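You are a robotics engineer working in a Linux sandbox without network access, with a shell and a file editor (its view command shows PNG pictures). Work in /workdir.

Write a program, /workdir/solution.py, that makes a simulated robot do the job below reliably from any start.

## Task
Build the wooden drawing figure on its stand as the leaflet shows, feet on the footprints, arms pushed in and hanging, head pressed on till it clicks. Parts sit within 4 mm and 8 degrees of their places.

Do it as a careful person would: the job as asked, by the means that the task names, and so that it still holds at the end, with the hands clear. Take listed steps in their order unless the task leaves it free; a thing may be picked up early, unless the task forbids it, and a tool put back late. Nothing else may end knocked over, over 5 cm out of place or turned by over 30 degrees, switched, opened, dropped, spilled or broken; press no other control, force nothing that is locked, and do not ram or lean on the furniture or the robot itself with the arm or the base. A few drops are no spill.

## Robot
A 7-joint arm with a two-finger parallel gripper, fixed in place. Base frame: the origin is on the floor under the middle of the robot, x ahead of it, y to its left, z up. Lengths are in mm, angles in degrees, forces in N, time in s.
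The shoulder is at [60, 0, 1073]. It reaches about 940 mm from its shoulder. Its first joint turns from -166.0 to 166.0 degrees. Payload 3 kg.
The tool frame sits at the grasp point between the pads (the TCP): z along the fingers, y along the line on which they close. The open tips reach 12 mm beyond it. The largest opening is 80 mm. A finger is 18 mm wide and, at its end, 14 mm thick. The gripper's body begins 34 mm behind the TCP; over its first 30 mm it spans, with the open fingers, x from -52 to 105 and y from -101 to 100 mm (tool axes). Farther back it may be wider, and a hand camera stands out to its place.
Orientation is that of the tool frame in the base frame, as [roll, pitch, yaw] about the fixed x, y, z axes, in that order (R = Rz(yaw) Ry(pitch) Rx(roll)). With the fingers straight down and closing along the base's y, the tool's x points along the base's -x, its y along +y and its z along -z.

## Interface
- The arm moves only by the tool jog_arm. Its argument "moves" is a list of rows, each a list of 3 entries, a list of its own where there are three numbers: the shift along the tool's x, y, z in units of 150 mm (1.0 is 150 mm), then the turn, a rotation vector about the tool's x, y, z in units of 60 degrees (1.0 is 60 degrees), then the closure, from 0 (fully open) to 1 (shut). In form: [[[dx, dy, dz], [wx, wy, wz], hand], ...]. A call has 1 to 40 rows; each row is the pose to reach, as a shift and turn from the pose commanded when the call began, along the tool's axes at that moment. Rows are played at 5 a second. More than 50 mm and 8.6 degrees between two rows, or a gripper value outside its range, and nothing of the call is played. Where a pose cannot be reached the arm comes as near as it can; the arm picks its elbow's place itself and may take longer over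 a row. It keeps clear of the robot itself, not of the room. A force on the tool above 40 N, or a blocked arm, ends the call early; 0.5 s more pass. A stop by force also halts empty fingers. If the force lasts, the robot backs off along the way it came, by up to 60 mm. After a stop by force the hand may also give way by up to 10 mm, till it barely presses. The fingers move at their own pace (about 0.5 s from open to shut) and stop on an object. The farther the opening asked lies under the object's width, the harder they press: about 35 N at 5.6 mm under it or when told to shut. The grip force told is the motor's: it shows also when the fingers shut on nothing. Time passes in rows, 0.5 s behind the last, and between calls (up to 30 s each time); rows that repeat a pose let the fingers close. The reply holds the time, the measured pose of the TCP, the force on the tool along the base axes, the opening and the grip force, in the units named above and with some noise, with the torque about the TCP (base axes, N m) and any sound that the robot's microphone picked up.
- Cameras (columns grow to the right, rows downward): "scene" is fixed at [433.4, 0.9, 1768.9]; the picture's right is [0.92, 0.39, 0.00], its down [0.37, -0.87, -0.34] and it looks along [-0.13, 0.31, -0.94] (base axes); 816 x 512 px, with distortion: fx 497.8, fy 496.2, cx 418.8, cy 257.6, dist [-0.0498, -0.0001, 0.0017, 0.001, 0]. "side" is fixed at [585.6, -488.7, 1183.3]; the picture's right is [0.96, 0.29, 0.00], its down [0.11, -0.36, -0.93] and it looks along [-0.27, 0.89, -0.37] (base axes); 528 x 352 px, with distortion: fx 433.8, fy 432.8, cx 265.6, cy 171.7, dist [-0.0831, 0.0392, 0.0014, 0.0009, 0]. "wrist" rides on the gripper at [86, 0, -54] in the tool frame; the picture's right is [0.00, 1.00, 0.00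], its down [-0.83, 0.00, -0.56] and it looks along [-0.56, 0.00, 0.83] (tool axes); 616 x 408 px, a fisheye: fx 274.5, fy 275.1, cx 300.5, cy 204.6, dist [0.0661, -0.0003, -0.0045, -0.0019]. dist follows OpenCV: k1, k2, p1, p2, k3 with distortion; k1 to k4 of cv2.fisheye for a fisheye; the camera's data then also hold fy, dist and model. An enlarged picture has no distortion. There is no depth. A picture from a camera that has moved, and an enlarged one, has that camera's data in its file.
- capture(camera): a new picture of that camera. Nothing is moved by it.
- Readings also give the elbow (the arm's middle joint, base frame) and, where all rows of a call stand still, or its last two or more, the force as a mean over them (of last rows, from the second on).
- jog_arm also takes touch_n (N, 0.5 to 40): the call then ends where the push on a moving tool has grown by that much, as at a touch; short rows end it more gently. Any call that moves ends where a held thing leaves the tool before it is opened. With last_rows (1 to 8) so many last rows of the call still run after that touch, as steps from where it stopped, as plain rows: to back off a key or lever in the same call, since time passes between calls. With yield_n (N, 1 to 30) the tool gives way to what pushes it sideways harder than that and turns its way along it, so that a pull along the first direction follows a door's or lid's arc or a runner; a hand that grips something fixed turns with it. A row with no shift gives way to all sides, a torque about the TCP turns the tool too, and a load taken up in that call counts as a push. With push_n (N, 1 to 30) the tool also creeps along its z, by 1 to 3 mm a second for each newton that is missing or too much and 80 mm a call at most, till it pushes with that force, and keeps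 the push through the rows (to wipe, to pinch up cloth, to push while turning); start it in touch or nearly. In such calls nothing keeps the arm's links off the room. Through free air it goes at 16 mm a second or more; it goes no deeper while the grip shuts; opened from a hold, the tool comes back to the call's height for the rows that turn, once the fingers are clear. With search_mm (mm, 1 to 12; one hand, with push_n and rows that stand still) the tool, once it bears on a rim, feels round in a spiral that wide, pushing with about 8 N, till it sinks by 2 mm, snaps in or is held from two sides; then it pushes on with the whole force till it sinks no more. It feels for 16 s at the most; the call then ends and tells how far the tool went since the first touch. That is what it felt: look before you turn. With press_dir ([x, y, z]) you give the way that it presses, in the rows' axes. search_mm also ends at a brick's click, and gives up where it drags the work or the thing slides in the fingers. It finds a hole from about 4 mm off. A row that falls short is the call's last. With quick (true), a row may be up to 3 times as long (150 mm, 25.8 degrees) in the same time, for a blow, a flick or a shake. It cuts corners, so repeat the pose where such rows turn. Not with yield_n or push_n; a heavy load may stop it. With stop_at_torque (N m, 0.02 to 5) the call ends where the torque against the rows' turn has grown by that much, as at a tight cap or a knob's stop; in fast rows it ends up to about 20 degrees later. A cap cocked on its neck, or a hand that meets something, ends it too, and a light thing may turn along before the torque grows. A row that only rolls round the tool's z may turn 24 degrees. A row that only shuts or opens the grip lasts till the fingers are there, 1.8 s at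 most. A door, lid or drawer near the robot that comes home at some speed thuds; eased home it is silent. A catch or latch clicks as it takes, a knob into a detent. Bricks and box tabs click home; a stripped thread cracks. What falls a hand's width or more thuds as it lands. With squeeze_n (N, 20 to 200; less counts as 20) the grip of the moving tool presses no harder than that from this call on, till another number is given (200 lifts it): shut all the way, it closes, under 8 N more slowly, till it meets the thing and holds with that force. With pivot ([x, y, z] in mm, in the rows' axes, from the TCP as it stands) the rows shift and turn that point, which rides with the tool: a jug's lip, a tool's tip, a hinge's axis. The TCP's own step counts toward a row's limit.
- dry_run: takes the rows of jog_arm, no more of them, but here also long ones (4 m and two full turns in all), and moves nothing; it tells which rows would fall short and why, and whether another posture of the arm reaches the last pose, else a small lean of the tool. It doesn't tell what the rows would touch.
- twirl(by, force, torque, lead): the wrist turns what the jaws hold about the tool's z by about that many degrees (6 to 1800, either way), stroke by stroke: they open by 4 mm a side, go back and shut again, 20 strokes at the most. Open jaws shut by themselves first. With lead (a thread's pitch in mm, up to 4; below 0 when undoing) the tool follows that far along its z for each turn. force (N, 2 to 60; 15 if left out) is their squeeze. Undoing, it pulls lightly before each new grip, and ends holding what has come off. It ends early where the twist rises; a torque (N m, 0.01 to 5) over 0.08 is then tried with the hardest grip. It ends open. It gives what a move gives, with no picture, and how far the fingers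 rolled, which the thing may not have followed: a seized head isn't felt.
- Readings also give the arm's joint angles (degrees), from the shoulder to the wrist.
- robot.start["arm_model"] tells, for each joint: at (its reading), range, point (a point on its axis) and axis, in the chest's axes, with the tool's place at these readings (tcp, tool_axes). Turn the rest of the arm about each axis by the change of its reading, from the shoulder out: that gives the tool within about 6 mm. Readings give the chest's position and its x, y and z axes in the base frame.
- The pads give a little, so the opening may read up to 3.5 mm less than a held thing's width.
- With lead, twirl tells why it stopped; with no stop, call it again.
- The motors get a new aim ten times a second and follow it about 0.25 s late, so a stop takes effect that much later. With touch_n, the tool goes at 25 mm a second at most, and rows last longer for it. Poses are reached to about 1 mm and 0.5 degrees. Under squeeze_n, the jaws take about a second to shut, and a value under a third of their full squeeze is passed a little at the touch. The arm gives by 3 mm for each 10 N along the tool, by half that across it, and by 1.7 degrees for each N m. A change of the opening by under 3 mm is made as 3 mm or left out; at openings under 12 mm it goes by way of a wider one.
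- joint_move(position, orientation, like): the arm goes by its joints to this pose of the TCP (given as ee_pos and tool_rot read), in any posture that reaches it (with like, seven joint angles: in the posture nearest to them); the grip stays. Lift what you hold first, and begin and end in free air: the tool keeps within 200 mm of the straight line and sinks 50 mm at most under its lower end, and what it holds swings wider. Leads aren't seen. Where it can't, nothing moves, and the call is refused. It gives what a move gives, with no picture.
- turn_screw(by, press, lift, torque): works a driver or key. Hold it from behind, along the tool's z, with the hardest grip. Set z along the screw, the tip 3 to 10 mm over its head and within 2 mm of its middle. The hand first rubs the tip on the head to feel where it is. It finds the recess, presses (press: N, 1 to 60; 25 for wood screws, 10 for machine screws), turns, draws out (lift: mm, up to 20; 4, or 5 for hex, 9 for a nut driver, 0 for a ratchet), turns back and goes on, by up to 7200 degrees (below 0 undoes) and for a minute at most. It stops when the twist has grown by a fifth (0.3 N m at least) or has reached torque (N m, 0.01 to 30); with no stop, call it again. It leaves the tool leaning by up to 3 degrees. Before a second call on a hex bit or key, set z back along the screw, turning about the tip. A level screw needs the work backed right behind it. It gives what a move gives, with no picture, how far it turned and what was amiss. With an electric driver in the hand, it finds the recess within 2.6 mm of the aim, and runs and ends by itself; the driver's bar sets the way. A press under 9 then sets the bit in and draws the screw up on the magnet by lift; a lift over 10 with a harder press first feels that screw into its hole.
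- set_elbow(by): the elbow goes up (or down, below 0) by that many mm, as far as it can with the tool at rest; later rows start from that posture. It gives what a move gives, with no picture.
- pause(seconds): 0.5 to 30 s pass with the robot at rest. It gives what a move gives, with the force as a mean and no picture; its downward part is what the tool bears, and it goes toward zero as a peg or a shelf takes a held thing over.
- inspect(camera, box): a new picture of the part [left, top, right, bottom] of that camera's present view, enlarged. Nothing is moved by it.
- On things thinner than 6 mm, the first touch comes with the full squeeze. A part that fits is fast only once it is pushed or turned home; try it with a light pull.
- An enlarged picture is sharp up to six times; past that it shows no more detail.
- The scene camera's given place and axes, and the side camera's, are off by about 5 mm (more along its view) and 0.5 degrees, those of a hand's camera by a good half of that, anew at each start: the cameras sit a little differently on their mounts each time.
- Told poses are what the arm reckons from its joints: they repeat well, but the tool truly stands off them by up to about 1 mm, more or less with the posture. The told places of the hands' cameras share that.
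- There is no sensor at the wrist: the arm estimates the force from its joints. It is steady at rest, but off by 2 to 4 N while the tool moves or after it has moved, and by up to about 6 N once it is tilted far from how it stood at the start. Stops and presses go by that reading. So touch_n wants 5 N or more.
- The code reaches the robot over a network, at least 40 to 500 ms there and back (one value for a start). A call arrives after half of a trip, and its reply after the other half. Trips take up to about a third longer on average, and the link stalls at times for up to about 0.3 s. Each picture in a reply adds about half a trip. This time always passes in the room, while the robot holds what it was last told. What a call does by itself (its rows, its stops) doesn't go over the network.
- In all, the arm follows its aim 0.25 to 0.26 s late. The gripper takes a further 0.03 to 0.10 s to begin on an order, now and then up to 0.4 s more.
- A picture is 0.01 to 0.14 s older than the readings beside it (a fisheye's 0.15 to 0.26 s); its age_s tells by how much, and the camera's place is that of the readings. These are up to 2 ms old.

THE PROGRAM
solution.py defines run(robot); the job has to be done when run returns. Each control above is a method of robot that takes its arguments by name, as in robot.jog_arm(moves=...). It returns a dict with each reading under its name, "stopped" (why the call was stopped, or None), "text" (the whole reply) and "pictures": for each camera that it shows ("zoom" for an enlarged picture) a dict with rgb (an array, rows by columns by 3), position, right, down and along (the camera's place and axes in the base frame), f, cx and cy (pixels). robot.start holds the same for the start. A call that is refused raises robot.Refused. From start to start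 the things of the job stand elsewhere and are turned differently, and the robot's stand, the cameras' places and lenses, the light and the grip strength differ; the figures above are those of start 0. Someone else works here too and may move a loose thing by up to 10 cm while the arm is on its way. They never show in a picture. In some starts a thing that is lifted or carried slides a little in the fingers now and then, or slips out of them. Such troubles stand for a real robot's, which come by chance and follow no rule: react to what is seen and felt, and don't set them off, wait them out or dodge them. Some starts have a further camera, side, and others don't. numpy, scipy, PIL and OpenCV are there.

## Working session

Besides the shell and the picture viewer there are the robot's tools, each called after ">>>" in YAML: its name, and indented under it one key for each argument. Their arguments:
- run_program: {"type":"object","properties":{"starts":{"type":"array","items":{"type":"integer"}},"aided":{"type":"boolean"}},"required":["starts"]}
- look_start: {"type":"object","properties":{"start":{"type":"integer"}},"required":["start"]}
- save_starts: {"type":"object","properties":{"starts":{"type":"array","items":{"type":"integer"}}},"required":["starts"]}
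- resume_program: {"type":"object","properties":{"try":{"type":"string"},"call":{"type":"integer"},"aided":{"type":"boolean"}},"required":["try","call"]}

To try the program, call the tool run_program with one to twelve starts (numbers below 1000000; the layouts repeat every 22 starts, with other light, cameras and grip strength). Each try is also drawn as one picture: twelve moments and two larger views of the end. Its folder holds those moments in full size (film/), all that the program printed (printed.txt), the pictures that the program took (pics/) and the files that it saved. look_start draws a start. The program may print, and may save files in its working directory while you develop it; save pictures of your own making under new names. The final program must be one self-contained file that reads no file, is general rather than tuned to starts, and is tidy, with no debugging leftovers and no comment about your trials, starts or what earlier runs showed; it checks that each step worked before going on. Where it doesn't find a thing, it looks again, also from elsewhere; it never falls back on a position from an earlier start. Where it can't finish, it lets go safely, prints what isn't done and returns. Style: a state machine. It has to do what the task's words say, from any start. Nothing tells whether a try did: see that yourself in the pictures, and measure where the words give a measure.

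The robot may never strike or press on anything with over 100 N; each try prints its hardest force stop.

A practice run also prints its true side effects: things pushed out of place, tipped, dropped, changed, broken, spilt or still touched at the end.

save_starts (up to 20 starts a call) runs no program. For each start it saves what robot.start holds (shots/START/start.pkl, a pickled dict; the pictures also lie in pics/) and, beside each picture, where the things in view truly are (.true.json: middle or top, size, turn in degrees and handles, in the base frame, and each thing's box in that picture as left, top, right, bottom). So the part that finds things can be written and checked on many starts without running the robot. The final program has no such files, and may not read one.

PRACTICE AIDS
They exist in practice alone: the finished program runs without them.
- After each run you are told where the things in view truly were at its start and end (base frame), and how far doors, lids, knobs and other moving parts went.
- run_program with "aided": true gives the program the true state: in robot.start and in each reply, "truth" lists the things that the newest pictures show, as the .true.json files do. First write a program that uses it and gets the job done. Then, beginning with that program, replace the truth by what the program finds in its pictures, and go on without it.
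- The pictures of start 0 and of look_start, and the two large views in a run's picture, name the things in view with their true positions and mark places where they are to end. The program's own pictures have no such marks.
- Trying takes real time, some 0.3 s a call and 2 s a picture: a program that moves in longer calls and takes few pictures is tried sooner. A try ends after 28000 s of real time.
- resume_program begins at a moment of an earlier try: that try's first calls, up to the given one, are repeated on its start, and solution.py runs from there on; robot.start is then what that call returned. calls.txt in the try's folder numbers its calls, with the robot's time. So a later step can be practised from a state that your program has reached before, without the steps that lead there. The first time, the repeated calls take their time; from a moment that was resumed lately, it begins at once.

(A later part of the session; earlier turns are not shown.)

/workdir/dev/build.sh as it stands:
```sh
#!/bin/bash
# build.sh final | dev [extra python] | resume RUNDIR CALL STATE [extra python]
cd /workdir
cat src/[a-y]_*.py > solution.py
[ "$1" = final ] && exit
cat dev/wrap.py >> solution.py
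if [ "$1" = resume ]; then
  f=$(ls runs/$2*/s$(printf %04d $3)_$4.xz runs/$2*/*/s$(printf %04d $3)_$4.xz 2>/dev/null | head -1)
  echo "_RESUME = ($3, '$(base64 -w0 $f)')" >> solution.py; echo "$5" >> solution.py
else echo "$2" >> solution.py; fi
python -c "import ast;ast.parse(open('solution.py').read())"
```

```bash
cd /workdir; cat src/h_job.py
```

```text
# ---------------------------------------------------------------------------------------------------- the job

class Job:
    """The state machine. A state does one step, checks it and returns the next state; trouble leads to `recover`."""

    def __init__(self, robot):
        self.robot, self.hand, self.room = robot, Hand(robot), Room()
        self.pilot, self.chain = Pilot(self.hand, self.room), self.hand.chain
        self.plan = None
        self.zones, self.way_back = [], []
        self.at_figure = self.clicked = False
        self.counts, self.collisions = Counter(), 0

    def run(self):
        state = self.find_stand
        while state:
            try:
                state = state()
            except Trouble as trouble:
                print(f"{state.__name__}: {trouble}")
                state = self.after_trouble(state, trouble)

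    def count(self, event):
        """Counts an event at this stage of the figure, and tells how often it came before."""
        self.counts[event, len(self.room.built)] += 1
        return self.counts[event, len(self.room.built)] - 1

    def so_far(self, event):
        return self.counts[event, len(self.room.built)]

    def gives_up(self):
        return self.so_far("setback") > MOST_SETBACKS or self.collisions > MOST_COLLISIONS

    def facing(self, point):
        """The azimuth from which to look at a point: from the robot, and from a little elsewhere after setbacks."""
        return azimuth_of(-point) + (0, 12, -12)[self.so_far("setback") % 3]

    def look_again(self, point):
        """Notes that the place round a point, or the board there, is to be surveyed."""
        near = [board.T[:3, 3] for board in self.room.boards if np.linalg.norm(board.T[:2, 3] - point[:2]) < 110]
        centre = near[0] if near else np.r_[point[:2], self.room.table_height + 9]
        if all(np.linalg.norm(centre - zone) > 100 for zone in self.zones):
            self.zones.append(centre)

    def tool_at_goal(self, out=0.0):
        """The tool pose that has the held part so many mm short of its goal."""
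        return moved(self.plan.goal.T @ invert(self.hand.load.T), self.plan.goal.out * out)

    # ------------------------------------------------------------------------------------------------ finding

    def find_stand(self):
        hand, room = self.hand, self.room
        hand.slide(moved(hand.at, Z * max(0, START_HEIGHT - hand.at[2, 3])))
        azimuth = (None, 20, 70, -30, 120, -80)[self.count("look round") % 6]
        views = []
        if azimuth is not None:
            spot = 480 * heading(azimuth) + Z * room.table_height
            views = self.pilot.views(spot + lathe((0, 420)), (azimuth + 180, 72, 500))
        for view in views + [View(self.robot.capture(camera="scene")["pictures"]["scene"], np.ones(3))]:
            centre = view.on_plane(view.centre[None], room.table_height)[0]
            room.stand = find_stand([view], room.table_height, centre, 600)
            if room.stand:
                return self.map_table
        raise Trouble("the stand is not in sight")

    def map_table(self):
        """Finds the leaflet, the boards and the table's edge, and how the hand camera sits on its mount."""
        room, centre = self.room, self.room.stand.T[:3, 3]
        facing, wide = self.facing(centre), []
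        for aside in (-250, 0, 250):
            spot = centre + heading(facing + 90) * aside
            wide += self.pilot.views(spot + lathe((0, 420)), (facing - aside / 10, 72, 500))
        stand = wide and find_stand(wide, room.table_height, centre, 150)
        leaflet = stand and find_leaflet(wide, room.table_height, centre)
        if not leaflet:
            raise Trouble("the stand and the leaflet are not both in sight")
        room.stand, room.leaflet, centre = stand, leaflet, stand.T[:3, 3]
        sights = ((0, 85, 300), (110, 65, 230), (50, 60, 200), (0, 45, 200), (-100, 60, 210), (-50, 80, 240))
        close = self.pilot.views(centre + lathe((0, 75)), *[(facing + a, e, d) for a, e, d in sights])
        mount, fit = fit_mount(close + wide, stand.T)
        if fit.support < 0.8 or len(close) < 4:
            raise Trouble("the footprints do not show clearly")
        self.hand.mount, room.stand.T, room.table_height = mount, fit.T, fit.T[2, 3] + stand.shape.low[2]
        room.leaflet = find_leaflet(wide, room.table_height, centre) or leaflet
        room.boards = find_boards(wide, room.table_height, centre, 520, room.leaflet)
        room.table = TableTop(wide, room.table_height, centre, room.boards + [room.stand])
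        for board in sorted(room.boards, key=lambda board: -board.T[:3, 3] @ room.leaflet.T[:3, 0]):
            self.look_again(board.T[:3, 3])
        return self.choose

    def survey(self):
        """Finds the things round the next place on the list, from five sides."""
        room, centre = self.room, self.zones.pop(0)
        sights = [(self.facing(centre) + a, e, 450) for a, e in ((-75, 58), (-20, 52), (0, 85), (30, 55), (85, 60))]
        views = self.pilot.views(centre + lathe((-15, 215), (45, 215)), *sights)
        if len(views) < 3:
            raise Trouble("a place on the table cannot be seen from enough sides")
        for board in find_boards(views, room.table_height, centre, 200, room.leaflet):
            room.boards = [board] + [b for b in room.boards if np.linalg.norm(b.middle - board.middle) > 200]
            room.hanger = find_hanger(views, board) or room.hanger
        wanted = [slot.kind for slot in SLOTS.values() if slot.name not in room.built]
        found, strays = find_parts(views, room, centre, 290, wanted)
        for part in room.loose:
            if (np.linalg.norm(part.middle - centre) > 200 and all(overlap(part, other) < 0.1 for other in found)
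                    and sum(other.kind == part.kind for other in found) < wanted.count(part.kind)):
                found.append(part)
        room.loose = found
        room.clutter = np.vstack([room.clutter[np.linalg.norm(room.clutter - centre, axis=1) > 290],
                                  strays[np.linalg.norm(strays - centre, axis=1) < 220]])
        return self.choose

    def search(self):
        """Picks the next place to look for a missing part: round the stand, on the boards, then on the rest of the
        table. Once its slot is checked, too: the part may have come along with its carrier."""
        room, slot = self.room, self.room.open_slots()[0]
        if self.so_far("search") == 1 and slot.carriers and not self.count("slot check"):
            room.built[slot.name] = Thing(slot.kind, room.seat(slot))
            return self.check
        spots = apply(room.leaflet.T, grid((-175, 175, -600, 600), (-120, -330), (9,)))
        spots = spots[(room.table.depth(spots) > -60) & (np.linalg.norm(spots[:, :2], axis=1) < 900)]
        places = [thing.T[:3, 3] for thing in [room.stand] + room.boards] + list(spots)
        searches = self.count("search")
        if searches >= 2 * len(places):
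            return self.finish
        self.look_again(places[searches % len(places)])
        return self.survey

    def find_figure(self):
        """Finds the stand again, with all that is built on it."""
        room, centre = self.room, self.room.stand.T[:3, 3]
        sights = [(self.facing(centre) + a, e, 520) for a, e in ((-50, 60), (0, 75), (50, 60))]
        views = self.pilot.views(centre + lathe((0, 190), (150, 150)), *sights)
        T = find_figure(views, room) if views else None
        if T is None:
            raise Trouble("the stand is not in sight")
        change = T @ invert(room.stand.T)
        if np.linalg.norm((T - room.stand.T)[:3, 3]) > 2.5 or angle_between(T[:3, 0], room.stand.T[:3, 0]) > 3:
            for thing in [room.stand, *room.built.values()]:
                thing.T = change @ thing.T
        self.at_figure = False
        return self.replan if self.hand.load else self.check

    # ------------------------------------------------------------------------------------------------ taking

    def wants_touch_up(self, slot):
        """Whether a built part is too far off its seat; a leg that carries other parts is left alone for longer."""
        if slot.kind == "head" and not self.clicked:
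            return True
        carries = any(slot.name in SLOTS[name].carriers for name in self.room.built)
        most_spin = 2.5 if slot.kind != "lower leg" else 6 if carries else 4
        return not self.room.sits_within(slot, 3 if carries else 2.2, most_spin)

    def choose(self):
        """Plans the next move: a touch-up of a built part, else the next part in the leaflet's order."""
        room, slots = self.room, self.room.open_slots()
        if self.zones:
            return self.survey
        room.slack = 2 if self.so_far("no grip") else 0
        for slot in (SLOTS[name] for name in room.built):
            if self.wants_touch_up(slot) and self.count(f"touch up the {slot.name}") < 3:
                if slot.kind == "head":
                    return self.press_head
                self.plan = plan_touch_up(room, self.chain, slot)
                if self.plan:
                    return self.approach
        if not slots:
            return self.finish
        parts = [part for part in room.loose if part.kind == slots[0].kind]
        if not parts:
            return self.search
        self.plan = plan_step(room, self.chain, slots)
        if not self.plan and self.count("detour") < 6:
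            self.plan = plan_detour(room, self.chain, slots)
        if not self.plan and room.slack and (resorts := self.count("last resort")) < 9:
            self.plan = plan_last_resort(room, self.chain, slots[0].kind, resorts % 3 < 2)
        if not self.plan:
            self.count("no grip")
            self.look_again(parts[0].middle)
            raise Trouble(f"the {slots[0].kind} cannot be gripped where it is")
        return self.approach

    def locate(self, part, views):
        """Measures the part that is about to be gripped."""
        loose, goal = part in self.room.loose, self.plan.goal
        fit = measure_loose(views, self.room, part) if loose else measure_built(views, self.room, goal.slot, False)
        if fit.support < (0.5 if loose else LEAST_SUPPORT):
            self.look_again(part.middle)
            raise Trouble(f"the {part.kind} is not where it was")
        if not loose:
            goal.T = moved(goal.T, (fit.T - part.T)[:3, 3])
        turned, part.T = rotation_vector(fit.T[:3, :3] @ part.T[:3, :3].T), fit.T
        if np.linalg.norm(turned) > 20:
            raise Trouble(f"the {part.kind} lies otherwise than it seemed")

    def approach(self):
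        """Comes up to the part with open jaws, and measures it on the way."""
        hand, room, part, grip = self.hand, self.room, self.plan.part, self.plan.grip
        hand.set_gap(grip.opening)
        if not self.pilot.travel(approach(grip.on(part), grip.overhead)[-1], like=grip.q):
            raise Trouble(f"there is no clear way to the {part.kind}")
        views = [hand.photograph(part.middle + lathe((0, 130)))]
        if part in room.loose:
            self.locate(part, views)
            if shows_strays(views[0], room) and not self.count("strays"):
                self.look_again(part.middle)
                raise Trouble("something has been moved")
        self.way_back = [hand.at]
        if hand.slide(backed(grip.on(part), LAST_LOOK), 5, touch=15):
            self.look_again(part.middle)
            raise Collision(f"the hand met something on the way to the {part.kind}")
        self.locate(part, views + [hand.photograph(part.corners)])
        return self.reach_in

    def reach_in(self):
        """Takes the fingers gently to their place at the part."""
        hand, room, part, grip = self.hand, self.room, self.plan.part, self.plan.grip
        tool = grip.on(part)
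        tool = moved(tool, Z * max(0, -0.7 - room.headroom(apply(tool, np.vstack(hand_pieces(grip.opening)))).min()))
        clearance = Clearance(room, self.chain, part, room.slack + 2.5)
        if clearance.of_hand(approach(tool, False)[:3], grip.opening).min() < 0:
            raise Trouble(f"there is less room round the {part.kind} than it seemed")
        self.way_back.append(backed(tool, LAST_LOOK))
        hand.slide(backed(tool, LAST_LOOK))
        if hand.slide(backed(tool, 10), 5, touch=10) or hand.slide(tool, 2.5, touch=10):
            if np.linalg.norm((hand.at - tool)[:3, 3]) > 2.5:
                self.look_again(part.middle)
                raise Trouble(f"the fingers met something on the way to the {part.kind}")
            hand.slide(backed(hand.at, 1))
        return self.take if grip.width else self.nudge

    def nudge(self):
        """Pushes the part out of a tight place, and comes back the same way."""
        hand, plan = self.hand, self.plan
        self.room.shunned.append(hand.at)
        self.way_back.append(hand.at)
        hand.slide(moved(hand.at, plan.exit[0]), 10, touch=8)
        self.go_back()
        plan.part.T = plan.goal.T
        self.look_again(plan.part.middle)
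        return self.find_figure

    def take(self):
        """Grips the part, and lifts it out unless it is only to be touched up."""
        hand, room, part, grip, tool = self.hand, self.room, self.plan.part, self.plan.grip, self.hand.at
        hold = invert(tool) @ turn(Z, grip.twist, tool[:3, 3]) @ part.T
        hand.set_gap(0)
        if not max(grip.width - 5, EMPTY_GAP) < hand.gap < max(grip.width + 3, grip.opening - 16):
            self.look_again(part.middle)
            raise Trouble(f"the jaws did not close on the {part.kind}")
        hand.load = Thing(part.kind, hold)
        if part not in room.loose:
            return self.set_right
        room.loose.remove(part)
        self.way_back = [moved(tool, by) for by in self.plan.exit[::-1]]
        self.go_back()
        return self.carry

    # ------------------------------------------------------------------------------------------------ joining

    def carry(self):
        if not self.pilot.travel(self.tool_at_goal(self.plan.goal.standoff), like=self.plan.q):
            raise Trouble("there is no clear way to the part's place")
        return self.check_hold

    def measure_hold(self):
        """Measures the part in the jaws, and tells how far it is from where it was thought to be."""
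        hand = self.hand
        view, part = hand.photograph(hand.carried().corners, of_load=True), hand.carried()
        fit = measure_held(view, self.room, hand.at, part)
        if fit.support < LEAST_SUPPORT:
            raise Trouble(f"the {part.kind} cannot be made out in the jaws")
        hand.load.T = invert(hand.at) @ fit.T
        return np.linalg.norm(hand.carried().corners - part.corners, axis=1).max()

    def plans_as_held(self, goals, slack):
        grip = replace(self.plan.grip, T=invert(self.hand.load.T))
        return Planner(self.room, self.chain, self.plan.part, slack).placings([grip], goals)
< truncated lines 280-308 >
... self.hand.load.pieces), []
        for i in np.argsort(np.linalg.norm(asides, axis=1) / 300 - merit):
            apart = all(np.linalg.norm((spots[i] - other)[:3, 3]) > 45 for other in chosen)
            if merit[i] > 0.2 and len(chosen) < count and apart and self.pilot.can_slide(clearance, hub, spots[i], 3):
                chosen.append(spots[i])
        return hub, chosen

    def measure_seat(self, views):
        """Measures what the held part goes onto, and moves the goal along. Of two carriers one may be hidden."""
        room, goal = self.room, self.plan.goal
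        fits = {room.built[name]: measure_built(views, room, SLOTS[name], False) for name in goal.slot.carriers}
        fits = fits or {room.stand: measure_footprints(views, room)}
        clearest = max(fits, key=lambda thing: fits[thing].seen)
        change = (fits[clearest].T - clearest.T)[:3, 3]
        for thing, fit in fits.items():
            hidden = fit.seen < 25 and thing is not clearest
            if fit.support < LEAST_SUPPORT and not hidden:
                raise Trouble(f"the {thing.kind} is not where it was")
            thing.T = moved(thing.T, change) if hidden else fit.T
        goal.T = room.seat(goal.slot) @ turn(goal.slot.axis, goal.spin)

    def align(self):
        """Looks past the held part at its seat, from afar and then from near by."""
        hand, room, goal = self.hand, self.room, self.plan.goal
        target = np.vstack([room.built[name].skin for name in goal.slot.carriers] or
                           [apply(room.stand.T, points) for points in FOOTPRINTS])
        near = some(target[np.linalg.norm(target - goal.T[:3, 3], axis=1) < 60], 150)
        self.at_figure, self.way_back, views = True, [hand.at], []
        for height, count in ((goal.standoff, 1), (goal.slot.travel + 12, 2)):
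            hub, spots = self.sights(near, height, count)
            hand.slide(hub)
            self.way_back[1:] = [hub]
            for spot in spots:
                hand.slide(spot)
                views.append(hand.photograph(target))
                if spot is spots[-1] and count > 1:
                    self.measure_hold()
                hand.slide(hub)
            if views:
                self.measure_seat(views)
        if not views:
            raise Trouble("the part's seat cannot be seen")
        return self.push_in if goal.slot.kind == "arm" else self.set_on

    def tool_at_joint(self, by):
        """The tool pose, with the attitude that it has now, that has the held part's joint at its goal, shifted."""
        hand, goal = self.hand, self.plan.goal
        return moved(hand.at, apply(goal.T, goal.slot.joint) + by - apply(hand.carried().T, goal.slot.joint))

    def tries_at_peg(self):
        """Brings the part just short of its peg or hole, first at the measured place and then all round it, starting
        along the camera's line of sight; gives the tool's seated pose for each try."""
        hand, goal = self.hand, self.plan.goal
        across = axes(goal.out, (hand.at @ CAMERA - goal.T)[:3, 3])
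        for hop in [0 * Z] + [across @ heading(angle) * 2 for angle in (0, 180, 60, 240, 120, 300)]:
            hand.slide(moved(self.tool_at_goal(goal.slot.travel + 12), hop), 10)
            if hop.any() and self.measure_hold() > 3.5:
                raise Trouble(f"the {goal.slot.name} has slid in the jaws")
            for out in (7.5, 3):
                hand.slide(self.tool_at_joint(hop + goal.out * (goal.slot.travel + out)), 2.5)
            yield self.tool_at_joint(hop)
            hand.slide(self.tool_at_joint(hop + goal.out * (goal.slot.travel + 5)), 3)
        raise Trouble(f"the {goal.slot.name} missed its peg")

    def press(self, seated, force):
        """Goes down till this force is felt, and tells how far above its seated pose the tool is then."""
        if not self.hand.slide(moved(seated, -Z * (4 + 0.5 * force)), 2, touch=force):
            raise Trouble("nothing was felt where the seat should be")
        return (self.hand.at - seated)[2, 3]

    def set_on(self):
        """Lowers the part onto its peg. The head stays half way down, to be pressed on later."""
        goal = self.plan.goal
        for seated in self.tries_at_peg():
            height = self.press(seated, 7)
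            if height < goal.slot.travel - 3:
                break
        if goal.slot.kind == "head":
            goal.T, self.clicked = moved(goal.T, Z * height), False
        elif height > 2.5:
            self.press(seated, 14)
        return self.release

    def press_head(self):
        """Presses on the head's crown with the shut fingertips till it clicks."""
        hand, room, slot = self.hand, self.room, SLOTS["head"]
        head = room.built["head"]
        crown = apply(head.T, Z * (head.shape.high[2] + FINGER_REACH))
        tools = np.array([pose(crown + 35 * Z, axes(-Z, heading(azimuth))) for azimuth in range(0, 360, 30)])
        strain = self.chain.postures(tools, lambda q: np.zeros(len(q)))[1]
        hand.set_gap(1)
        if not self.pilot.travel(*tools[np.argsort(strain)]):
            raise Trouble("there is no clear way to the head")
        self.at_figure, self.way_back = True, [hand.at]
        fit = measure_built([hand.photograph(head.corners)], room, slot)
        if fit.support < LEAST_SUPPORT or np.linalg.norm((fit.T - head.T)[:3, 3]) > 6:
            raise Trouble("the head is not where it was")
        touching = pose(crown, hand.at[:3, :3])
        hand.slide(moved(touching, 5 * Z), 10)
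        for force in (24, 30):
            hand.slide(moved(touching, -Z * (room.misfit(slot)[0] + 0.5 * force)), 1, touch=force)
            self.clicked |= "snap" in hand.heard or "click" in hand.heard
            if self.clicked:
                break
        self.go_back()
        return self.check

    def lean(self):
        """How far the chest stands back from the arm that is put in."""
        chest = self.room.built["chest block"]
        fit = measure_lean(self.hand.photograph(chest.corners), self.room)
        if fit.support < LEAST_SUPPORT:
            raise Trouble("the chest cannot be watched from here")
        return (chest.middle - Thing(chest.kind, fit.T).middle) @ self.plan.goal.out

    def tool_at_depth(self, depth):
        """The tool pose, straight on from the present one, that has the held arm's peg so deep in its hole."""
        out, at = self.plan.goal.out, self.hand.at
        return moved(at, out * ((self.tool_at_joint(out * (self.plan.goal.slot.travel - depth)) - at)[:3, 3] @ out))

    def ease_in(self, depth, upright):
        """Takes the peg to this depth, then dips and lifts it till the chest has slipped back over it to `upright`.
        Tells how far the chest still stands back."""
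        tool, out = self.tool_at_depth(depth), self.plan.goal.out
        pivot = (tool @ self.hand.load.T)[:3, 3] + 13 * out
        for lift in (0, -1.7, -3.4, 0.8, 2.5, 4.2, 2.5, 0.8, -0.8, -2.5, 0):
            self.hand.slide(turn(np.cross(Z, out), lift, pivot) @ tool, 1, touch=8)
            lean = self.lean() - upright
            if lean < 1.2:
                break
        return lean

    def push_in(self):
        """Works an arm's peg into the chest. The figure gives way too lightly to be felt, so it is watched.
        A peg that has entered is never drawn out again: it would take the chest along."""
        goal, part = self.plan.goal, self.plan.part
        for _ in self.tries_at_peg():
            upright = self.lean()
            if self.ease_in(5.5, upright) < 2.2:
                break
        self.room.built[goal.slot.name], part.T = part, goal.T
        for depth in (10.5, 15):
            lean = self.ease_in(depth, upright)
            if lean > 4:
                self.hand.slide(self.tool_at_depth(depth - lean), 1, touch=8)
                return self.release
        return self.seat_arm(self.tool_at_depth(goal.slot.travel))

    def seat_arm(self, seated):
        """Wiggles an arm a little past its seat, and turns the chest by it till that faces squarely ahead."""
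        hand, goal, chest = self.hand, self.plan.goal, self.room.built["chest block"]
        twist = self.room.misfit(SLOTS["chest block"])[1]
        square = turn(Z, -twist, chest.T[:3, 3])
        way = line(hand.at, moved(seated, goal.out * -2.5), 0.5)[-32:]
        hand.trace([moved(tool, Z * math.sin(i * math.pi / 4)) for i, tool in enumerate(way)], touch=8)
        if abs(twist) > 2:
            hand.slide(turn(Z, -math.copysign(TWIST_PLAY, twist), chest.T[:3, 3]) @ square @ seated, 2, touch=8)
        hand.slide(square @ seated, 2, touch=8)
        goal.T, chest.T = square @ goal.T, square @ chest.T
        return self.release

    def set_right(self):
        """Turns a built part to its place and pushes it home."""
        hand, goal = self.hand, self.plan.goal
        seated = self.tool_at_goal()
        hand.slide(moved(seated, goal.out * max(0, (hand.carried().T - goal.T)[:3, 3] @ goal.out)), 3, touch=12)
        if goal.slot.kind == "arm":
            return self.seat_arm(seated)
        self.press(seated, 7)
        return self.release

    def set_down(self):
        self.way_back = [self.hand.at]
        self.hand.slide(self.tool_at_goal(8), 10, touch=10)
        self.hand.slide(self.tool_at_goal(-12), 1.5, touch=6)
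        return self.release

    def release(self):
        hand, room, goal = self.hand, self.room, self.plan.goal
        if goal.slot:
            room.built[goal.slot.name] = Thing(goal.slot.kind, goal.T @ turn(goal.slot.axis, -goal.spin))
        else:
            room.loose.append(hand.carried())
            self.look_again(goal.T[:3, 3])
        self.way_back = [backed(hand.at, BACK_OFF)]
        hand.set_gap(max(self.plan.grip.width, hand.gap) + RELEASE_PLAY)
        hand.wait(1)
        self.go_back()
        return self.finish if self.gives_up() else self.check

    def check(self):
        """Measures the built parts from two or three corners. One that is missed at two looks counts as loose."""
        room, centre = self.room, self.room.stand.T[:3, 3]
        self.at_figure = True
        if room.built:
            points = np.vstack([part.corners for part in room.built.values()])
            corners = azimuth_of(room.stand.T[:3, 0]) + np.arange(45, 360, 90)
            corners = sorted(corners, key=lambda a: angle_between(heading(a), heading(self.facing(centre))))
            has_arm = any(part.kind == "arm" for part in room.built.values())
            distance, elevation = 200 + 0.45 * np.ptp(points[:, 2]), 35 + 8 * (self.so_far("setback") % 2)
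            levels = np.arange(centre[2] + 50, points[:, 2].max() + 30, 110)
            bands = [points[np.abs(points[:, 2] - level) < 60] for level in levels]
            bands = [band for band in bands if len(band)]
            groups = [self.pilot.views(points, (a, elevation, distance), details=bands) for a in corners[:2 + has_arm]]
            groups = [group for group in groups if group]
            if len(groups) < 2:
                raise Trouble("the figure cannot be seen from enough sides")
            reconcile(groups, room)
            fits = {name: measure_built(sum(groups, []), room, SLOTS[name]) for name in room.built}
            missing = [name for name, fit in fits.items() if fit.support < LEAST_SUPPORT and fit.seen > 20]
            if missing and self.count("missing") % 2 == 0:
                raise Trouble(f"the {missing[0]} is not to be seen in its place")
            for name, fit in fits.items():
                room.built[name].T = fit.T
                if name in missing or any(carrier not in room.built for carrier in SLOTS[name].carriers):
                    del room.built[name]
                    self.look_again(centre)
        self.at_figure = False
        return self.choose

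    # ------------------------------------------------------------------------------------------------ trouble

    def after_trouble(self, state, trouble):
        """Notes the tool pose that went wrong, and picks the state that deals with it."""
        if state in (self.approach, self.reach_in, self.take):
            self.room.shunned.append(self.plan.grip.on(self.plan.part))
        elif self.hand.load:
            self.room.shunned.append(self.tool_at_goal())
        self.count("setback")
        self.collisions += isinstance(trouble, Collision)
        if state == self.finish:
            return self.finish if self.count("finish") < 2 else None
        may_put_down = self.hand.load and self.gives_up() and self.count("put down") < 3
        return self.recover if may_put_down or not self.gives_up() else self.finish

    def go_back(self):
        """Takes the hand back into free air."""
        while self.way_back:
            self.hand.slide(self.way_back.pop(), 15)

    def recover(self):
        """Gets the hand clear, then goes on from what it holds and from a new look at the place."""
        hand, room = self.hand, self.room
        if not room.table:
            return self.find_stand
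        if hand.load:
            hand.wait(1)
        if hand.load and self.plan.part in room.built.values():
            return self.release
        lost = hand.closure == 1 and not hand.load
        if lost:
            self.look_again(hand.at[:3, 3])
            if hand.gap > EMPTY_GAP:
                hand.set_gap(max(self.plan.grip.opening, hand.gap + 5))
            slot = self.plan.goal.slot
            if self.at_figure and slot and slot.name not in room.built:
                room.built[slot.name] = Thing(slot.kind, room.seat(slot))
        self.go_back()
        if not hand.load:
            hand.set_gap(80 if hand.closure == 1 else hand.gap)
        if self.at_figure or lost:
            return self.find_figure
        return self.replan if hand.load else self.choose

    def finish(self):
        """Lets go of what is still held, gets clear, and tells what is not done."""
        hand, room = self.hand, self.room
        self.go_back()
        if hand.load:
            ground = room.ground(hand.at[None, :3, 3])[0]
            hand.slide(moved(hand.at, Z * (ground - hand.carried().corners[:, 2].min() - 4)), 10, touch=6)
            self.way_back = [backed(hand.at, BACK_OFF)]
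            hand.set_gap(hand.gap + RELEASE_PLAY)
            self.go_back()
        self.pilot.travel(moved(hand.at, Z * 60))
        return None

    def report(self):
        faults = []
        for name, slot in SLOTS.items():
            if name not in self.room.built:
                faults.append(f"the {name} is not on the figure")
            elif not self.room.sits_within(slot, 4, 8):
                faults.append(f"the {name} does not sit right")
            elif slot.kind == "head" and not self.clicked:
                faults.append("the head has not clicked")
        print("Not done: " + "; ".join(faults) + "." if faults else "The figure is built.")


def run(robot):
    job = Job(robot)
    job.run()
    job.report()
```

```bash
cd /workdir; sed -n 276,312p src/h_job.py; cat src/f_hand.py
```

```text
    def plans_as_held(self, goals, slack):
        grip = replace(self.plan.grip, T=invert(self.hand.load.T))
        return Planner(self.room, self.chain, self.plan.part, slack).placings([grip], goals)

    def check_hold(self):
        """Measures the part in the jaws, and whether the hand still has room at its goal."""
        self.measure_hold()
        if not self.plans_as_held([self.plan.goal], 2):
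            return self.replan
        self.hand.slide(self.tool_at_goal(self.plan.goal.standoff))
        return self.align if self.plan.goal.slot else self.set_down

    def replan(self):
        """Finds a goal for the part as it is held; after several tries, a place to put it down for a new grip."""
        room, plans = self.room, []
        if self.count("replan") % 4 < 3 and not self.gives_up():
            for slot in sorted(room.open_slots(), key=lambda slot: slot is not self.plan.goal.slot):
                if slot.kind == self.hand.load.kind and not plans:
                    plans = self.plans_as_held(slot_goals(room, slot), 1)
        for lift in (0, 4, 8):
            plans = plans or self.plans_as_held(rest_goals(room, self.plan.part, lift), 1)
        if not plans or self.so_far("replan") > 3 * MOST_SETBACKS:
            return self.finish
        self.plan = plans[0]
        return self.carry

    def sights(self, target, height, count):
        """Poses round the way in, so far short of the goal, from which the camera sees most of the target."""
        hub, clearance = self.tool_at_goal(height), Clearance(self.room, self.chain)
        asides = [0 * Z] + [aside for far in (30, 45, 65) for aside in ring(self.plan.goal.out, far, 12)]
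        spots = np.array([moved(hub, aside) for aside in asides])
        merit, chosen = share_in_sight(spots, target, self.hand.gap, self.hand.load.pieces), []
        for i in np.argsort(np.linalg.norm(asides, axis=1) / 300 - merit):
            apart = all(np.linalg.norm((spots[i] - other)[:3, 3]) > 45 for other in chosen)
            if merit[i] > 0.2 and len(chosen) < count and apart and self.pilot.can_slide(clearance, hub, spots[i], 3):
                chosen.append(spots[i])


# ---------------------------------------------------------------------------------------------------- the robot

class Trouble(Exception):
    """A step went otherwise than planned."""


class Refusal(Trouble):
    """The robot would not make a move."""


class Collision(Trouble):
    """The arm ran into something."""


class Hand:
    """Moves the robot's tool, takes pictures with its camera and keeps its latest readings.

    `load` is the part in the jaws, with its pose in the tool frame. The camera's told places differ from those that
    follow from the tool's readings by `camera_offset`; `mount` is how it truly sits, against its nominal pose.
    """

    def __init__(self, robot):
        self.robot, self.chain = robot, Chain(robot.start)
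        self.closure, self.load, self.rested = 0.0, None, True
        self.note(robot.start)
        self.lens = robot.start["pictures"]["wrist"]
        self.camera_offset = self.lens["position"] - (self.at @ CAMERA)[:3, 3]
        self.mount, self.gains = np.eye(4), np.ones(3)

    def note(self, reply):
        self.at = pose(reply["ee_pos"], Rotation.from_euler("xyz", reply["tool_rot"], degrees=True).as_matrix())
        self.q, self.gap = np.array(reply["joint angles"], float), reply["finger_gap"]
        self.stopped, self.heard = reply.get("stopped"), str(reply.get("heard", ""))

    def order(self, control, **arguments):
        self.rested = False
        try:
            self.note(control(**arguments))
        except self.robot.Refused as refusal:
            raise Refusal(f"the robot refused a move: {refusal}") from refusal
        if self.load and self.gap < EMPTY_GAP:
            self.load = None
            raise Trouble("the part slipped out of the fingers")
        if self.stopped and "touch_n" not in arguments:
            raise Collision(f"the arm was stopped: {self.stopped}")

    def trace(self, tools, touch=None):
        """Goes through these poses in short steps. With `touch` (N), tells whether a touch ended the move."""
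        changes = [invert(self.at) @ tool for tool in tools]
        rows = [[list(T[:3, 3] / 150), list(rotation_vector(T[:3, :3]) / 60), self.closure] for T in changes]
        self.order(self.robot.jog_arm, moves=rows, **({"touch_n": touch} if touch else {}))
        return bool(self.stopped)

    def slide(self, goal, step=30, touch=None):
        """Goes straight to a pose."""
        change = invert(self.at) @ goal
        way, twist = change[:3, 3], rotation_vector(change[:3, :3])
        count = int(np.clip(max(np.linalg.norm(way) / step, np.linalg.norm(twist) / 5) + 1, 1, 40))
        shares = np.arange(1, count + 1) / count
        return self.trace([self.at @ moved(turn(twist, share), way * share) for share in shares], touch)

    def swing(self, tools, q):
        """Goes to the last of these poses by the joints, else through all of them; tells whether it got there."""
        goal = tools[-1]
        angles = Rotation.from_matrix(goal[:3, :3]).as_euler("xyz", degrees=True)
        try:
            self.order(self.robot.joint_move, position=list(goal[:3, 3]), orientation=list(angles), like=list(q))
        except Refusal:
            self.trace(tools)
        return np.abs(self.at - goal)[:3].max(0) @ [30, 30, 30, 1] < 6 and np.abs(self.q - q).max() < 30

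    def set_gap(self, gap):
        self.load, self.closure = None, float(np.clip(1 - gap / 80, 0, 1))
        self.order(self.robot.jog_arm, moves=[[[0, 0, 0], [0, 0, 0], self.closure]] * 2)

    def wait(self, seconds):
        self.order(self.robot.pause, seconds=seconds)
        self.rested = True

    def carried(self):
        return Thing(self.load.kind, self.at @ self.load.T)

    def viewpoint(self, points, azimuth, elevation, distance):
        """The tool pose that sees the points from there, aimed off them so that the jaws and their load hide little."""
        along = -turn(np.cross(heading(azimuth), Z), elevation)[:3, :3] @ heading(azimuth)
        straight = pose((points.min(0) + points.max(0)) / 2 - distance * along, axes(along, heading(azimuth - 90)))
        aims = grid((8, 18), (0, 20, -20, 32, -32)) if self.load else np.array([(8, 0)])
        tools = np.array([straight @ turn(X, -lead) @ turn(Y, swerve) @ invert(CAMERA) for lead, swerve in aims])
        shares = share_in_sight(tools, some(points, 200), self.gap, self.load.pieces if self.load else ())
        return tools[np.argmax(shares - np.linalg.norm(aims, axis=1) / 400)]

    def photograph(self, points, of_load=False):
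        """An enlarged picture of the hand camera that takes in these points."""
        if not self.rested:
            self.wait(0.5)
        local = apply(invert(self.at @ CAMERA), points)
        off_axis = np.hypot(local[:, 0], local[:, 1]) + 1e-9
        angle = np.arctan2(off_axis, local[:, 2])
        radius = self.lens["f"] * angle * (1 + self.lens["dist"][0] * angle ** 2)
        size = np.array(self.lens["rgb"].shape[1::-1])
        pixels = np.clip(local[:, :2] * (radius / off_axis)[:, None] + [self.lens["cx"], self.lens["cy"]], 0, size)
        half = int(np.clip(np.ptp(pixels, axis=0).max() / 2 + 12, 50, size[1] / 2 - 4))
        middle = np.clip((pixels.min(0) + pixels.max(0)) / 2, half, size - half).astype(int)
        reply = self.robot.inspect(camera="wrist", box=[int(n) for n in (*(middle - half), *(middle + half))])
        view = View(reply["pictures"]["zoom"], self.gains)
        view.told = moved(view.told, -self.camera_offset)
        self.gains, view.T = view.gains, view.told @ self.mount
        view.covered = view.silhouette([apply(self.at, p) for p in hand_pieces(self.gap, 0.5)[:7]], 2)
        if self.load and not of_load:
            view.covered |= view.silhouette(self.carried().pieces, round(1.5 * view.scale(self.at[:3, 3])))
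        return view


class Pilot:
    """Takes the hand through free air, on the lowest way that keeps it and its load clear of all things."""

    def __init__(self, hand, room):
        self.hand, self.room, self.chain = hand, room, hand.chain

    def free_space(self, clearance, tools, q, caution=1):
        """The room round the robot and its load. The load may have slid: its room is divided by `caution`."""
        space, load = np.minimum(clearance.of_hand(tools, self.hand.gap), clearance.of_links(q)), self.hand.load
        if load:
            above = self.room.headroom(apply(tools @ load.T, load.shape.corners)).min(1)
            space = np.minimum(space, np.minimum(clearance.of_load(tools @ load.T, load.shape) / caution, above))
        return space

    def can_slide(self, clearance, start, end, margin):
        """Whether the straight way between two poses near the present one is within reach and clear."""
        tools = line(start, end)
        q, reached = self.chain.solve(tools, np.tile(self.hand.q, (len(tools), 1)), ease=False, steps=12)
        return reached.all() and self.free_space(clearance, tools, q).min() >= margin

    def leg(self, start, q_start, goal, q_goal):
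        """Tool poses and joint angles along a straight line of the joints."""
        count = int(max(np.abs(q_goal - q_start).max() / 1.5, 3))
        share = np.linspace(0, 1, count + 1)[:, None]
        q = q_start + share * (q_goal - q_start)
        tools = self.chain.forward(q)[0]
        tools[:, :3, 3] += (1 - share) * (start - tools[0])[:3, 3] + share * (goal - tools[-1])[:3, 3]
        tools[-1] = goal
        return tools, q

    def stopover(self, end, q, q_other, level):
        """A pose at this level above one end of a way, with its posture; or None. If need be, it is drawn in towards
        the robot and turned part way to the posture at the other end."""
        shares = np.array([[0], [0.15], [0.3], [0.5]])
        seeds = q + shares * (q_other - q)
        tools = self.chain.forward(seeds)[0]
        tools[:, :3, 3] = end[:3, 3] + (level - end[2, 3]) * (Z - 2 * shares * heading(azimuth_of(end[:3, 3])))
        postures, reached = self.chain.solve(tools, seeds, ease=False, steps=20)
        return (tools[reached][0], postures[reached][0]) if reached.any() else None

    def route(self, clearance, goal, q_goal, margin, caution):
        """The legs of a clear way to the goal, or None."""
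        ends, q_ends = np.array([self.hand.at, goal]), np.array([self.hand.q, q_goal])
        space_at_ends = self.free_space(clearance, ends, q_ends, caution)
        if space_at_ends[1] < 0:
            return None
        low, high = np.sort(ends[:, 2, 3])
        for level in np.r_[np.arange(low, high - 20, 45), high + np.array([0, 25, 50, 80, 120, 170, 230, 300, 380])]:
            lower = np.flatnonzero(ends[:, 2, 3] < level - 1)
            stops = [self.stopover(ends[i], q_ends[i], q_ends[1 - i], level) for i in lower]
            stops = [(ends[0], q_ends[0]), *filter(None, stops), (goal, q_goal)]
            legs = [self.leg(*a, *b) for a, b in zip(stops, stops[1:])]
            tools, q = (np.concatenate(column) for column in zip(*legs))
            from_ends = np.linalg.norm(tools[:, None, :3, 3] - ends[:, :3, 3], axis=2)
            wanted = np.minimum(margin, (space_at_ends - 1.5 + 0.1 * from_ends).min(1))
            if np.all(self.free_space(clearance, tools, q, caution) >= wanted):
                return legs
        return None

    def travel(self, *goals, like=None):
        """Goes to the first of these poses that can be reached, in a posture like the given one; tells if it did."""
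        clearance = Clearance(self.room, self.chain)
        for margin, caution in ((28, 2), (TRANSIT_MARGIN, 1.5), (3, 1)):
            for goal in goals:
                if like is None:
                    (q,), (strain,) = self.chain.postures(goal, lambda q: np.abs(q - self.hand.q).max(1) / 200)
                    reached = np.isfinite(strain)
                else:
                    (q,), (reached,) = self.chain.solve(goal, [like], ease=False, steps=20)
                legs = self.route(clearance, goal, q, margin, caution) if reached else None
                if legs and self.follow(legs):
                    return True
        return False

    def follow(self, legs):
        for tools, q in legs:
            for rows in np.array_split(np.arange(1, len(q)), math.ceil(len(q) / 30)):
                if not self.hand.swing(tools[rows], q[rows[-1]]):
                    return False
        return True

    def views(self, points, *sights, details=()):
        """Pictures of the points, or of each of these details of them, from about these (azimuth, elevation,
        distance), where the hand can get there."""
        views = []
        options = [(0, 0, 1), (0, 8, 1), (15, 0, 1), (-15, 0, 1), (0, 8, 1.25), (0, -10, 1), (30, 0, 1), (-30, 0, 1)]
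        for azimuth, elevation, distance in sights:
            poses = [self.hand.viewpoint(points, azimuth + a, elevation + e, distance * d) for a, e, d in options]
            if self.travel(*poses):
                views += [self.hand.photograph(detail) for detail in details or [points]]
        return views
```

```bash
cd /workdir; dev/build.sh dev; awk 'length>120' src/*.py; cat dev/wrap.py
```

```text
# ======================================================================== development only
import time as _time, pickle as _pickle, traceback as _tb, json as _json
import builtins as _b
_LOG = open('log.txt', 'w')
def print(*a, **k):
    _b.print(*a, **k, file=_LOG, flush=True)
    if _LOUD or str(a[0]).startswith(('TROUBLES', 'MISFIT', 'Not done', 'The figure', 'Traceback', 'CRASH')): _b.print(*a, **k)
_LOUD = False
np.set_printoptions(precision=1, suppress=True, linewidth=200)
_S = dict(n=0, calls=0, truth=None, clock=0, t0=_time.time(), job=None, fits=[])
class _Robot:
    def __init__(s, r): s._r = r; s.start = r.start; s.Refused = r.Refused
    def __getattr__(s, name):
        f = getattr(s._r, name)
        def call(**a):
            try: rep = f(**a)
            except s.Refused as e:
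                print('      REFUSED', name, e, {k: np.round(v) for k, v in a.items() if k != 'moves'}, 'from', np.round(_S['rep']['joint angles'])); raise
            _S['calls'] += 1; _S['clock'] = rep.get('clock', _S['clock'])
            if 'truth' in rep: _S['truth'] = rep['truth']
            if rep.get('heard'): print('      heard', rep['heard'], 'call', _S['calls'])
            if rep.get('stopped') and 'touch_n' not in a: print('      stopped', rep['stopped'], rep.get('contact_force'))
            if 'contact_force' in rep: _S['rep'] = rep; _S['F'] = rep['contact_force']
            if a.get('touch_n', 0) > 20: print('      push', a['touch_n'], rep['stopped'], rep['contact_force'], rep['ee_pos'])
            return rep
        return call
def _patch(cls, name, after):
    f = getattr(cls, name) if isinstance(cls, type) else cls[name]
    def g(*a, **k):
        r = f(*a, **k); after(r, *a, **k); return r
    g.__name__ = name
    setattr(cls, name, g) if isinstance(cls, type) else cls.__setitem__(name, g)
def _tag(v, *a, **k): v.call = _S['calls']; v.at = a[0].at.copy(); v.gap = a[0].gap
_patch(Hand, 'photograph', _tag)
def _save(tag, views, pieces, fit):
    ims = []
    for v in views:
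        im = np.clip(v.rgb[..., ::-1], 0, 255).astype(np.uint8).copy(); im[v.covered] //= 2
        for u in v.outline([apply(fit.T, p) for p in pieces], 9)[1]:
            cv2.circle(im, (int(u[0] * 16), int(u[1] * 16)), 20, (255, 0, 255), -1, cv2.LINE_AA, 4)
        ims.append(cv2.resize(im, (520, 520), interpolation=cv2.INTER_AREA))
    ims = ims[-6:]
    cv2.imwrite('f%04d_%s.jpg' % (_S['calls'], tag.replace(' ', '_')), np.hstack(ims), [cv2.IMWRITE_JPEG_QUALITY, 80])
def _d(T0, T1, R=np.eye(3), at=np.zeros(3)):
    return '%s %s' % ((apply(T1, at) - apply(T0, at)) @ R, rotation_vector(T1[:3, :3] @ T0[:3, :3].T) @ R)
def _ml(fit, views, room, part):
    print('    loose %-11s n%d sup %.2f/%d d %s' % (part.kind, len(views), fit.support, fit.seen, _d(part.T, fit.T, at=part.shape.middle)))
    _save('loose ' + part.kind, views, part.shape.pieces, fit)
def _mh(fit, view, room, tool, part):
    print('    held  %-11s sup %.2f/%d d %s gap %.1f' % (part.kind, fit.support, fit.seen, _d(part.T, fit.T, tool[:3, :3], apply(invert(part.T), tool[:3, 3])), view.gap))
    _save('held ' + part.kind, [view], part.shape.pieces, fit)
def _mb(fit, views, room, slot, turning=True):
    D = room.drawn(slot.name)
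    print('    built %-15s n%d sup %.2f/%d vs drawn %s' % (slot.name, len(views), fit.support, fit.seen, _d(D, fit.T, room.stand.T[:3, :3])))
    if not turning or slot.name == list(room.built)[-1] or fit.support < 0.5: _save('built ' + slot.name, views, SHAPES[slot.kind].pieces, fit)
def _mf(fit, views, room):
    print('    prints n%d sup %.2f/%d d %s' % (len(views), fit.support, fit.seen, _d(room.stand.T, fit.T))); _save('prints', views, FOOTPRINTS, fit)
for _n, _f in (('measure_loose', _ml), ('measure_held', _mh), ('measure_built', _mb), ('measure_footprints', _mf)): _patch(globals(), _n, _f)
_patch(globals(), 'fit_mount', lambda r, *a: print('    mount', r[0][:3, 3], rotation_vector(r[0][:3, :3]).round(2).tolist(), 'sup %.2f' % r[1].support, 'stand', r[1].T[:3, 3], round(azimuth_of(r[1].T[:3, 0]), 1)))
_patch(globals(), 'find_parts', lambda r, *a: print('    parts', [(p.kind, p.middle.round().astype(int).tolist(), round(angle_between(p.T[:3, 2], Z))) for p in r[0]], 'strays', len(r[1])))
_patch(globals(), 'shows_strays', lambda r, *a: r and print('    strays seen'))
_patch(Job, 'press', lambda r, s, seated, force: print('    press %d -> h %.1f F %s gap %.1f' % (force, r, _S['rep']['contact_force'], s.hand.gap)))
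_patch(Job, 'tool_at_joint', lambda r, s, by: abs(by @ s.plan.goal.out) < 0.01 and print('    hover err', ((lambda e: e - s.plan.goal.out * (e @ s.plan.goal.out))((s.hand.at - r)[:3, 3])).round(2).tolist(), 'hop', by))
def _lean(r, s):
    g = s.plan.goal; R = axes(Z, -g.out); tip = (apply(s.hand.carried().T, [27, 0, 0]) - apply(g.T, [11, 0, 0])) @ R
    print('  tip', tip, 'lean %.1f' % r, 'F', np.array(_S.get('F', [0, 0, 0])) @ R)
_patch(Job, 'lean', _lean)
_patch(globals(), 'measure_lean', lambda fit, view, room: (print('    leanfit %.2f/%d' % (fit.support, fit.seen), end=''), _save('lean', [view], SHAPES['chest block'].pieces, fit)))
_patch(Job, 'sights', lambda r, s, target, h, c: print('    sights h %.0f' % h, [((p - r[0])[:3, 3].round().astype(int).tolist(), round(float(share_in_sight(p[None], target, s.hand.gap, s.hand.load.pieces)[0]), 2)) for p in r[1]]))
def _describe(plan, room):
    if not plan.grip.width: return 'NUDGE %s by %s lean %.0f cost %.1f' % (plan.part.kind, plan.exit[0], lean_of(plan.grip.on(plan.part)), plan.cost)
    G = plan.grip.on(plan.part); P = plan.goal.T @ plan.grip.T; S = room.stand.T
    return '%s tilt %.0f cost %.2f | z %.1f open %.0f/%.0f tw %d%s | pick lean %.0f | place lean %.0f from %.0f cam %s spin %d | exit %s' % (plan.goal.slot.name if plan.goal.slot else 'REST ' + plan.part.kind, angle_between(plan.part.T[:3, 2], Z), plan.cost, plan.grip.T[2, 3], plan.grip.width, plan.grip.opening, plan.grip.twist, ' over' * plan.grip.overhead, lean_of(G), lean_of(P), azimuth_of(-P[:3, 2] @ S[:3, :3]), 'up' if P[2, 0] > 0.05 else 'down' if P[2, 0] < -.05 else '-', plan.goal.spin, np.round(plan.exit[-1]) if len(plan.exit) else '')
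def _dump(job, state):
    h = job.hand
    d = dict(room=job.room, plan=job.plan, zones=job.zones, way_back=job.way_back, at_figure=job.at_figure, clicked=job.clicked, counts=job.counts, state=state,
             hand={k: getattr(h, k) for k in ('closure', 'load', 'camera_offset', 'rested', 'mount', 'gains', 'at', 'q', 'gap')}, chain=vars(h.chain), lens={k: (v if k != 'rgb' else np.zeros(v.shape, bool)[:, :, :0]) for k, v in h.lens.items()})
    def plain(o, memo={}):
        if isinstance(o, (Thing, Room, Plan, Grip, Goal, TableTop)):
            if id(o) not in seen: seen[id(o)] = r = {'__cls': type(o).__name__}; r.update({k: plain(v) for k, v in vars(o).items()})
            return seen[id(o)]
        if isinstance(o, Slot): return {'__slot': o.name}
        if isinstance(o, dict): return {k: plain(v) for k, v in o.items()}
        if isinstance(o, list): return [plain(v) for v in o]
        if isinstance(o, np.ndarray) and o.size > 20000 and o.dtype == float: return o.astype(np.float16)
        return o
    seen = {}
    import lzma
    open('s%04d_%s.xz' % (_S['calls'], state), 'wb').write(lzma.compress(_pickle.dumps(plain(d)), preset=0))
def _unplain(o, seen):
    if isinstance(o, dict):
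        if '__slot' in o: return SLOTS[o['__slot']]
        if '__cls' in o:
            if id(o) not in seen:
                seen[id(o)] = r = object.__new__(globals()[o['__cls']]); vars(r).update({k: _unplain(v, seen) for k, v in o.items() if k != '__cls'})
            return seen[id(o)]
        return {k: _unplain(v, seen) for k, v in o.items()}
    if isinstance(o, list): return [_unplain(v, seen) for v in o]
    if isinstance(o, np.ndarray) and o.dtype == np.float16: return o.astype(float)
    return o
def _undump(blob):
    import lzma
    return _unplain(_pickle.loads(lzma.decompress(blob)), {})
_RESUME = None
def run(robot):
    robot = _Robot(robot); first = 'find_stand'
    if _RESUME:
        import base64
        d = _undump(base64.b64decode(_RESUME[1])); _S['calls'] = _RESUME[0]
        job = object.__new__(Job); h = object.__new__(Hand); h.robot = robot; h.chain = object.__new__(Chain); vars(h.chain).update(d['chain']); h.lens = d['lens']; vars(h).update(d['hand']); h.stopped = None; h.heard = ''
        job.robot, job.hand, job.chain, job.room = robot, h, h.chain, d['room']; job.pilot = Pilot(h, job.room); job.counts = Counter(d['counts']); job.collisions = 0
        for k in ('plan', 'zones', 'way_back', 'at_figure'): setattr(job, k, d[k])
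        first = d['state']; job.clicked = d.get('clicked', False); job.room.shunned = getattr(job.room, 'shunned', []); job.room.slack = getattr(job.room, 'slack', 0)
        if job.room.table and not hasattr(job.room.table, 'plain'): job.room.table.plain = job.room.table.inland
    else: job = Job(robot)
    state = getattr(job, first); troubles = []; plan = None
    while state:
        name = state.__name__
        if job.plan is not plan and job.plan: plan = job.plan; print('  PLAN', _describe(plan, job.room))
        print('[%d|%.0fs|%.0f] %s' % (_S['calls'], _S['clock'], _time.time() - _S['t0'], name))
        if name in ('choose', 'approach', 'check', 'check_hold', 'align', 'recover', 'survey', 'set_on', 'push_in', 'press_head'): _dump(job, name)
        if _STOP and _STOP(job, name): break
        try: state = state()
        except Trouble as trouble:
            print('  TROUBLE %s: %s' % (name, trouble)); troubles.append('%d %s: %s' % (_S['calls'], name, str(trouble)[:60])); state = job.after_trouble(state, trouble)
        except Exception:
            print('CRASH', _tb.format_exc()[-900:]); break
    print('TROUBLES', troubles); print('MISFIT', {n: np.round(job.room.misfit(SLOTS[n]), 1).tolist() for n in job.room.built}); job.report()
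_STOP = None
```

```bash
cd /workdir; awk '/^\[8[89][0-9]\|/,/^\[96[0-9]\|/' runs/042_start26/log.txt | cut -c1-170 | head -110; ls runs/042_start26 | grep -E "f09[0-4].*held"
```

```text
[889|1166s|823] choose
  PLAN left arm tilt 88 cost 22.75 | z -68.7 open 14/30 tw 0 | pick lean 22 | place lean 55 from -64 cam up spin -60 | exit [ 0.  0. 90.]
[889|1166s|826] approach
    loose arm         n1 sup 0.95/129 d [ 0.3  0.4 -0. ] [-0.  -0.1 -0.4]
    loose arm         n2 sup 0.93/364 d [-0.1 -0.2 -1.4] [-0.2 -0.3 -0.1]
[897|1182s|836] reach_in
[900|1186s|839] take
[902|1190s|842] carry
[908|1201s|855] check_hold
    held  arm         sup 0.47/154 d [ 1.8 -3.   1.7] [ -2.  -36.7  -0.2] gap 9.6
[911|1204s|860] align
    sights h 70 [([0, 0, 0], 1.0)]
    built chest block     n1 sup 1.00/187 vs drawn [-1.9  0.7  0.4] [ 0.1  0.  -0.2]
    sights h 28 [([0, 0, 0], 1.0), ([-15, -1, -42], 1.0)]
    held  arm         sup 0.40/186 d [-2.7  4.   2.4] [23.4  1.  34.5] gap 9.6
    built chest block     n3 sup 0.88/586 vs drawn [-1.7  0.4  0.5] [ 0.1  0.  -0.2]
[926|1216s|875] push_in
    hover err [-0.24, -0.01, 1.21] hop [0. 0. 0.]
    leanfit 0.90/178  tip [-2.2  0.2  1.2] lean -0.5 F [-3.6  0.8 -0.8]
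    leanfit 0.88/180  tip [5.7 0.3 1.4] lean -0.8 F [-3.2  0.7 -1.4]
    leanfit 0.89/185  tip [10.7  0.5  1. ] lean -0.8 F [-3.7  0.1 -0.6]
    leanfit 0.93/182  tip [16.6  0.3  2.6] lean -0.8 F [-4.   0.5  0.3]
    hover err [-0.31, -0.02, 2.57] hop [ 0. -0. -0.]
[942|1237s|899] release
      heard thud call 943
[945|1241s|904] check
    built right lower leg n6 sup 0.82/346 vs drawn [-1.8 -0.3 -0.2] [-0.2  0.   2.6]
    built left lower leg  n6 sup 0.78/348 vs drawn [-1.7 -0.3 -0.3] [-0.3  0.2  1.1]
    built left thigh      n6 sup 1.00/229 vs drawn [-1.5  0.2  0.1] [ 0.1  0.3 -0. ]
    built right thigh     n6 sup 1.00/241 vs drawn [-1.6  0.2  0. ] [0.1 0.2 0. ]
    built hip block       n6 sup 0.99/89 vs drawn [-1.5  0.4 -0.5] [ 0.2 -0.   0.2]
    built waist ball      n6 sup 1.00/48 vs drawn [-1.5  0.5 -0.7] [0. 0. 0.]
    built chest block     n6 sup 0.96/256 vs drawn [-1.2  0.4 -0.2] [ 0.1  0.  -0.2]
    built head            n6 sup 0.98/209 vs drawn [-1.   0.2 -0.5] [0.  0.1 0. ]
    built left arm        n6 sup 0.10/194 vs drawn [-3.9 -2.5 -1.4] [73.6  0.1  0. ]
  TROUBLE check: the left arm is not to be seen in its place
[962|1260s|926] recover
f0910_held_arm.jpg
f0925_held_arm.jpg
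```

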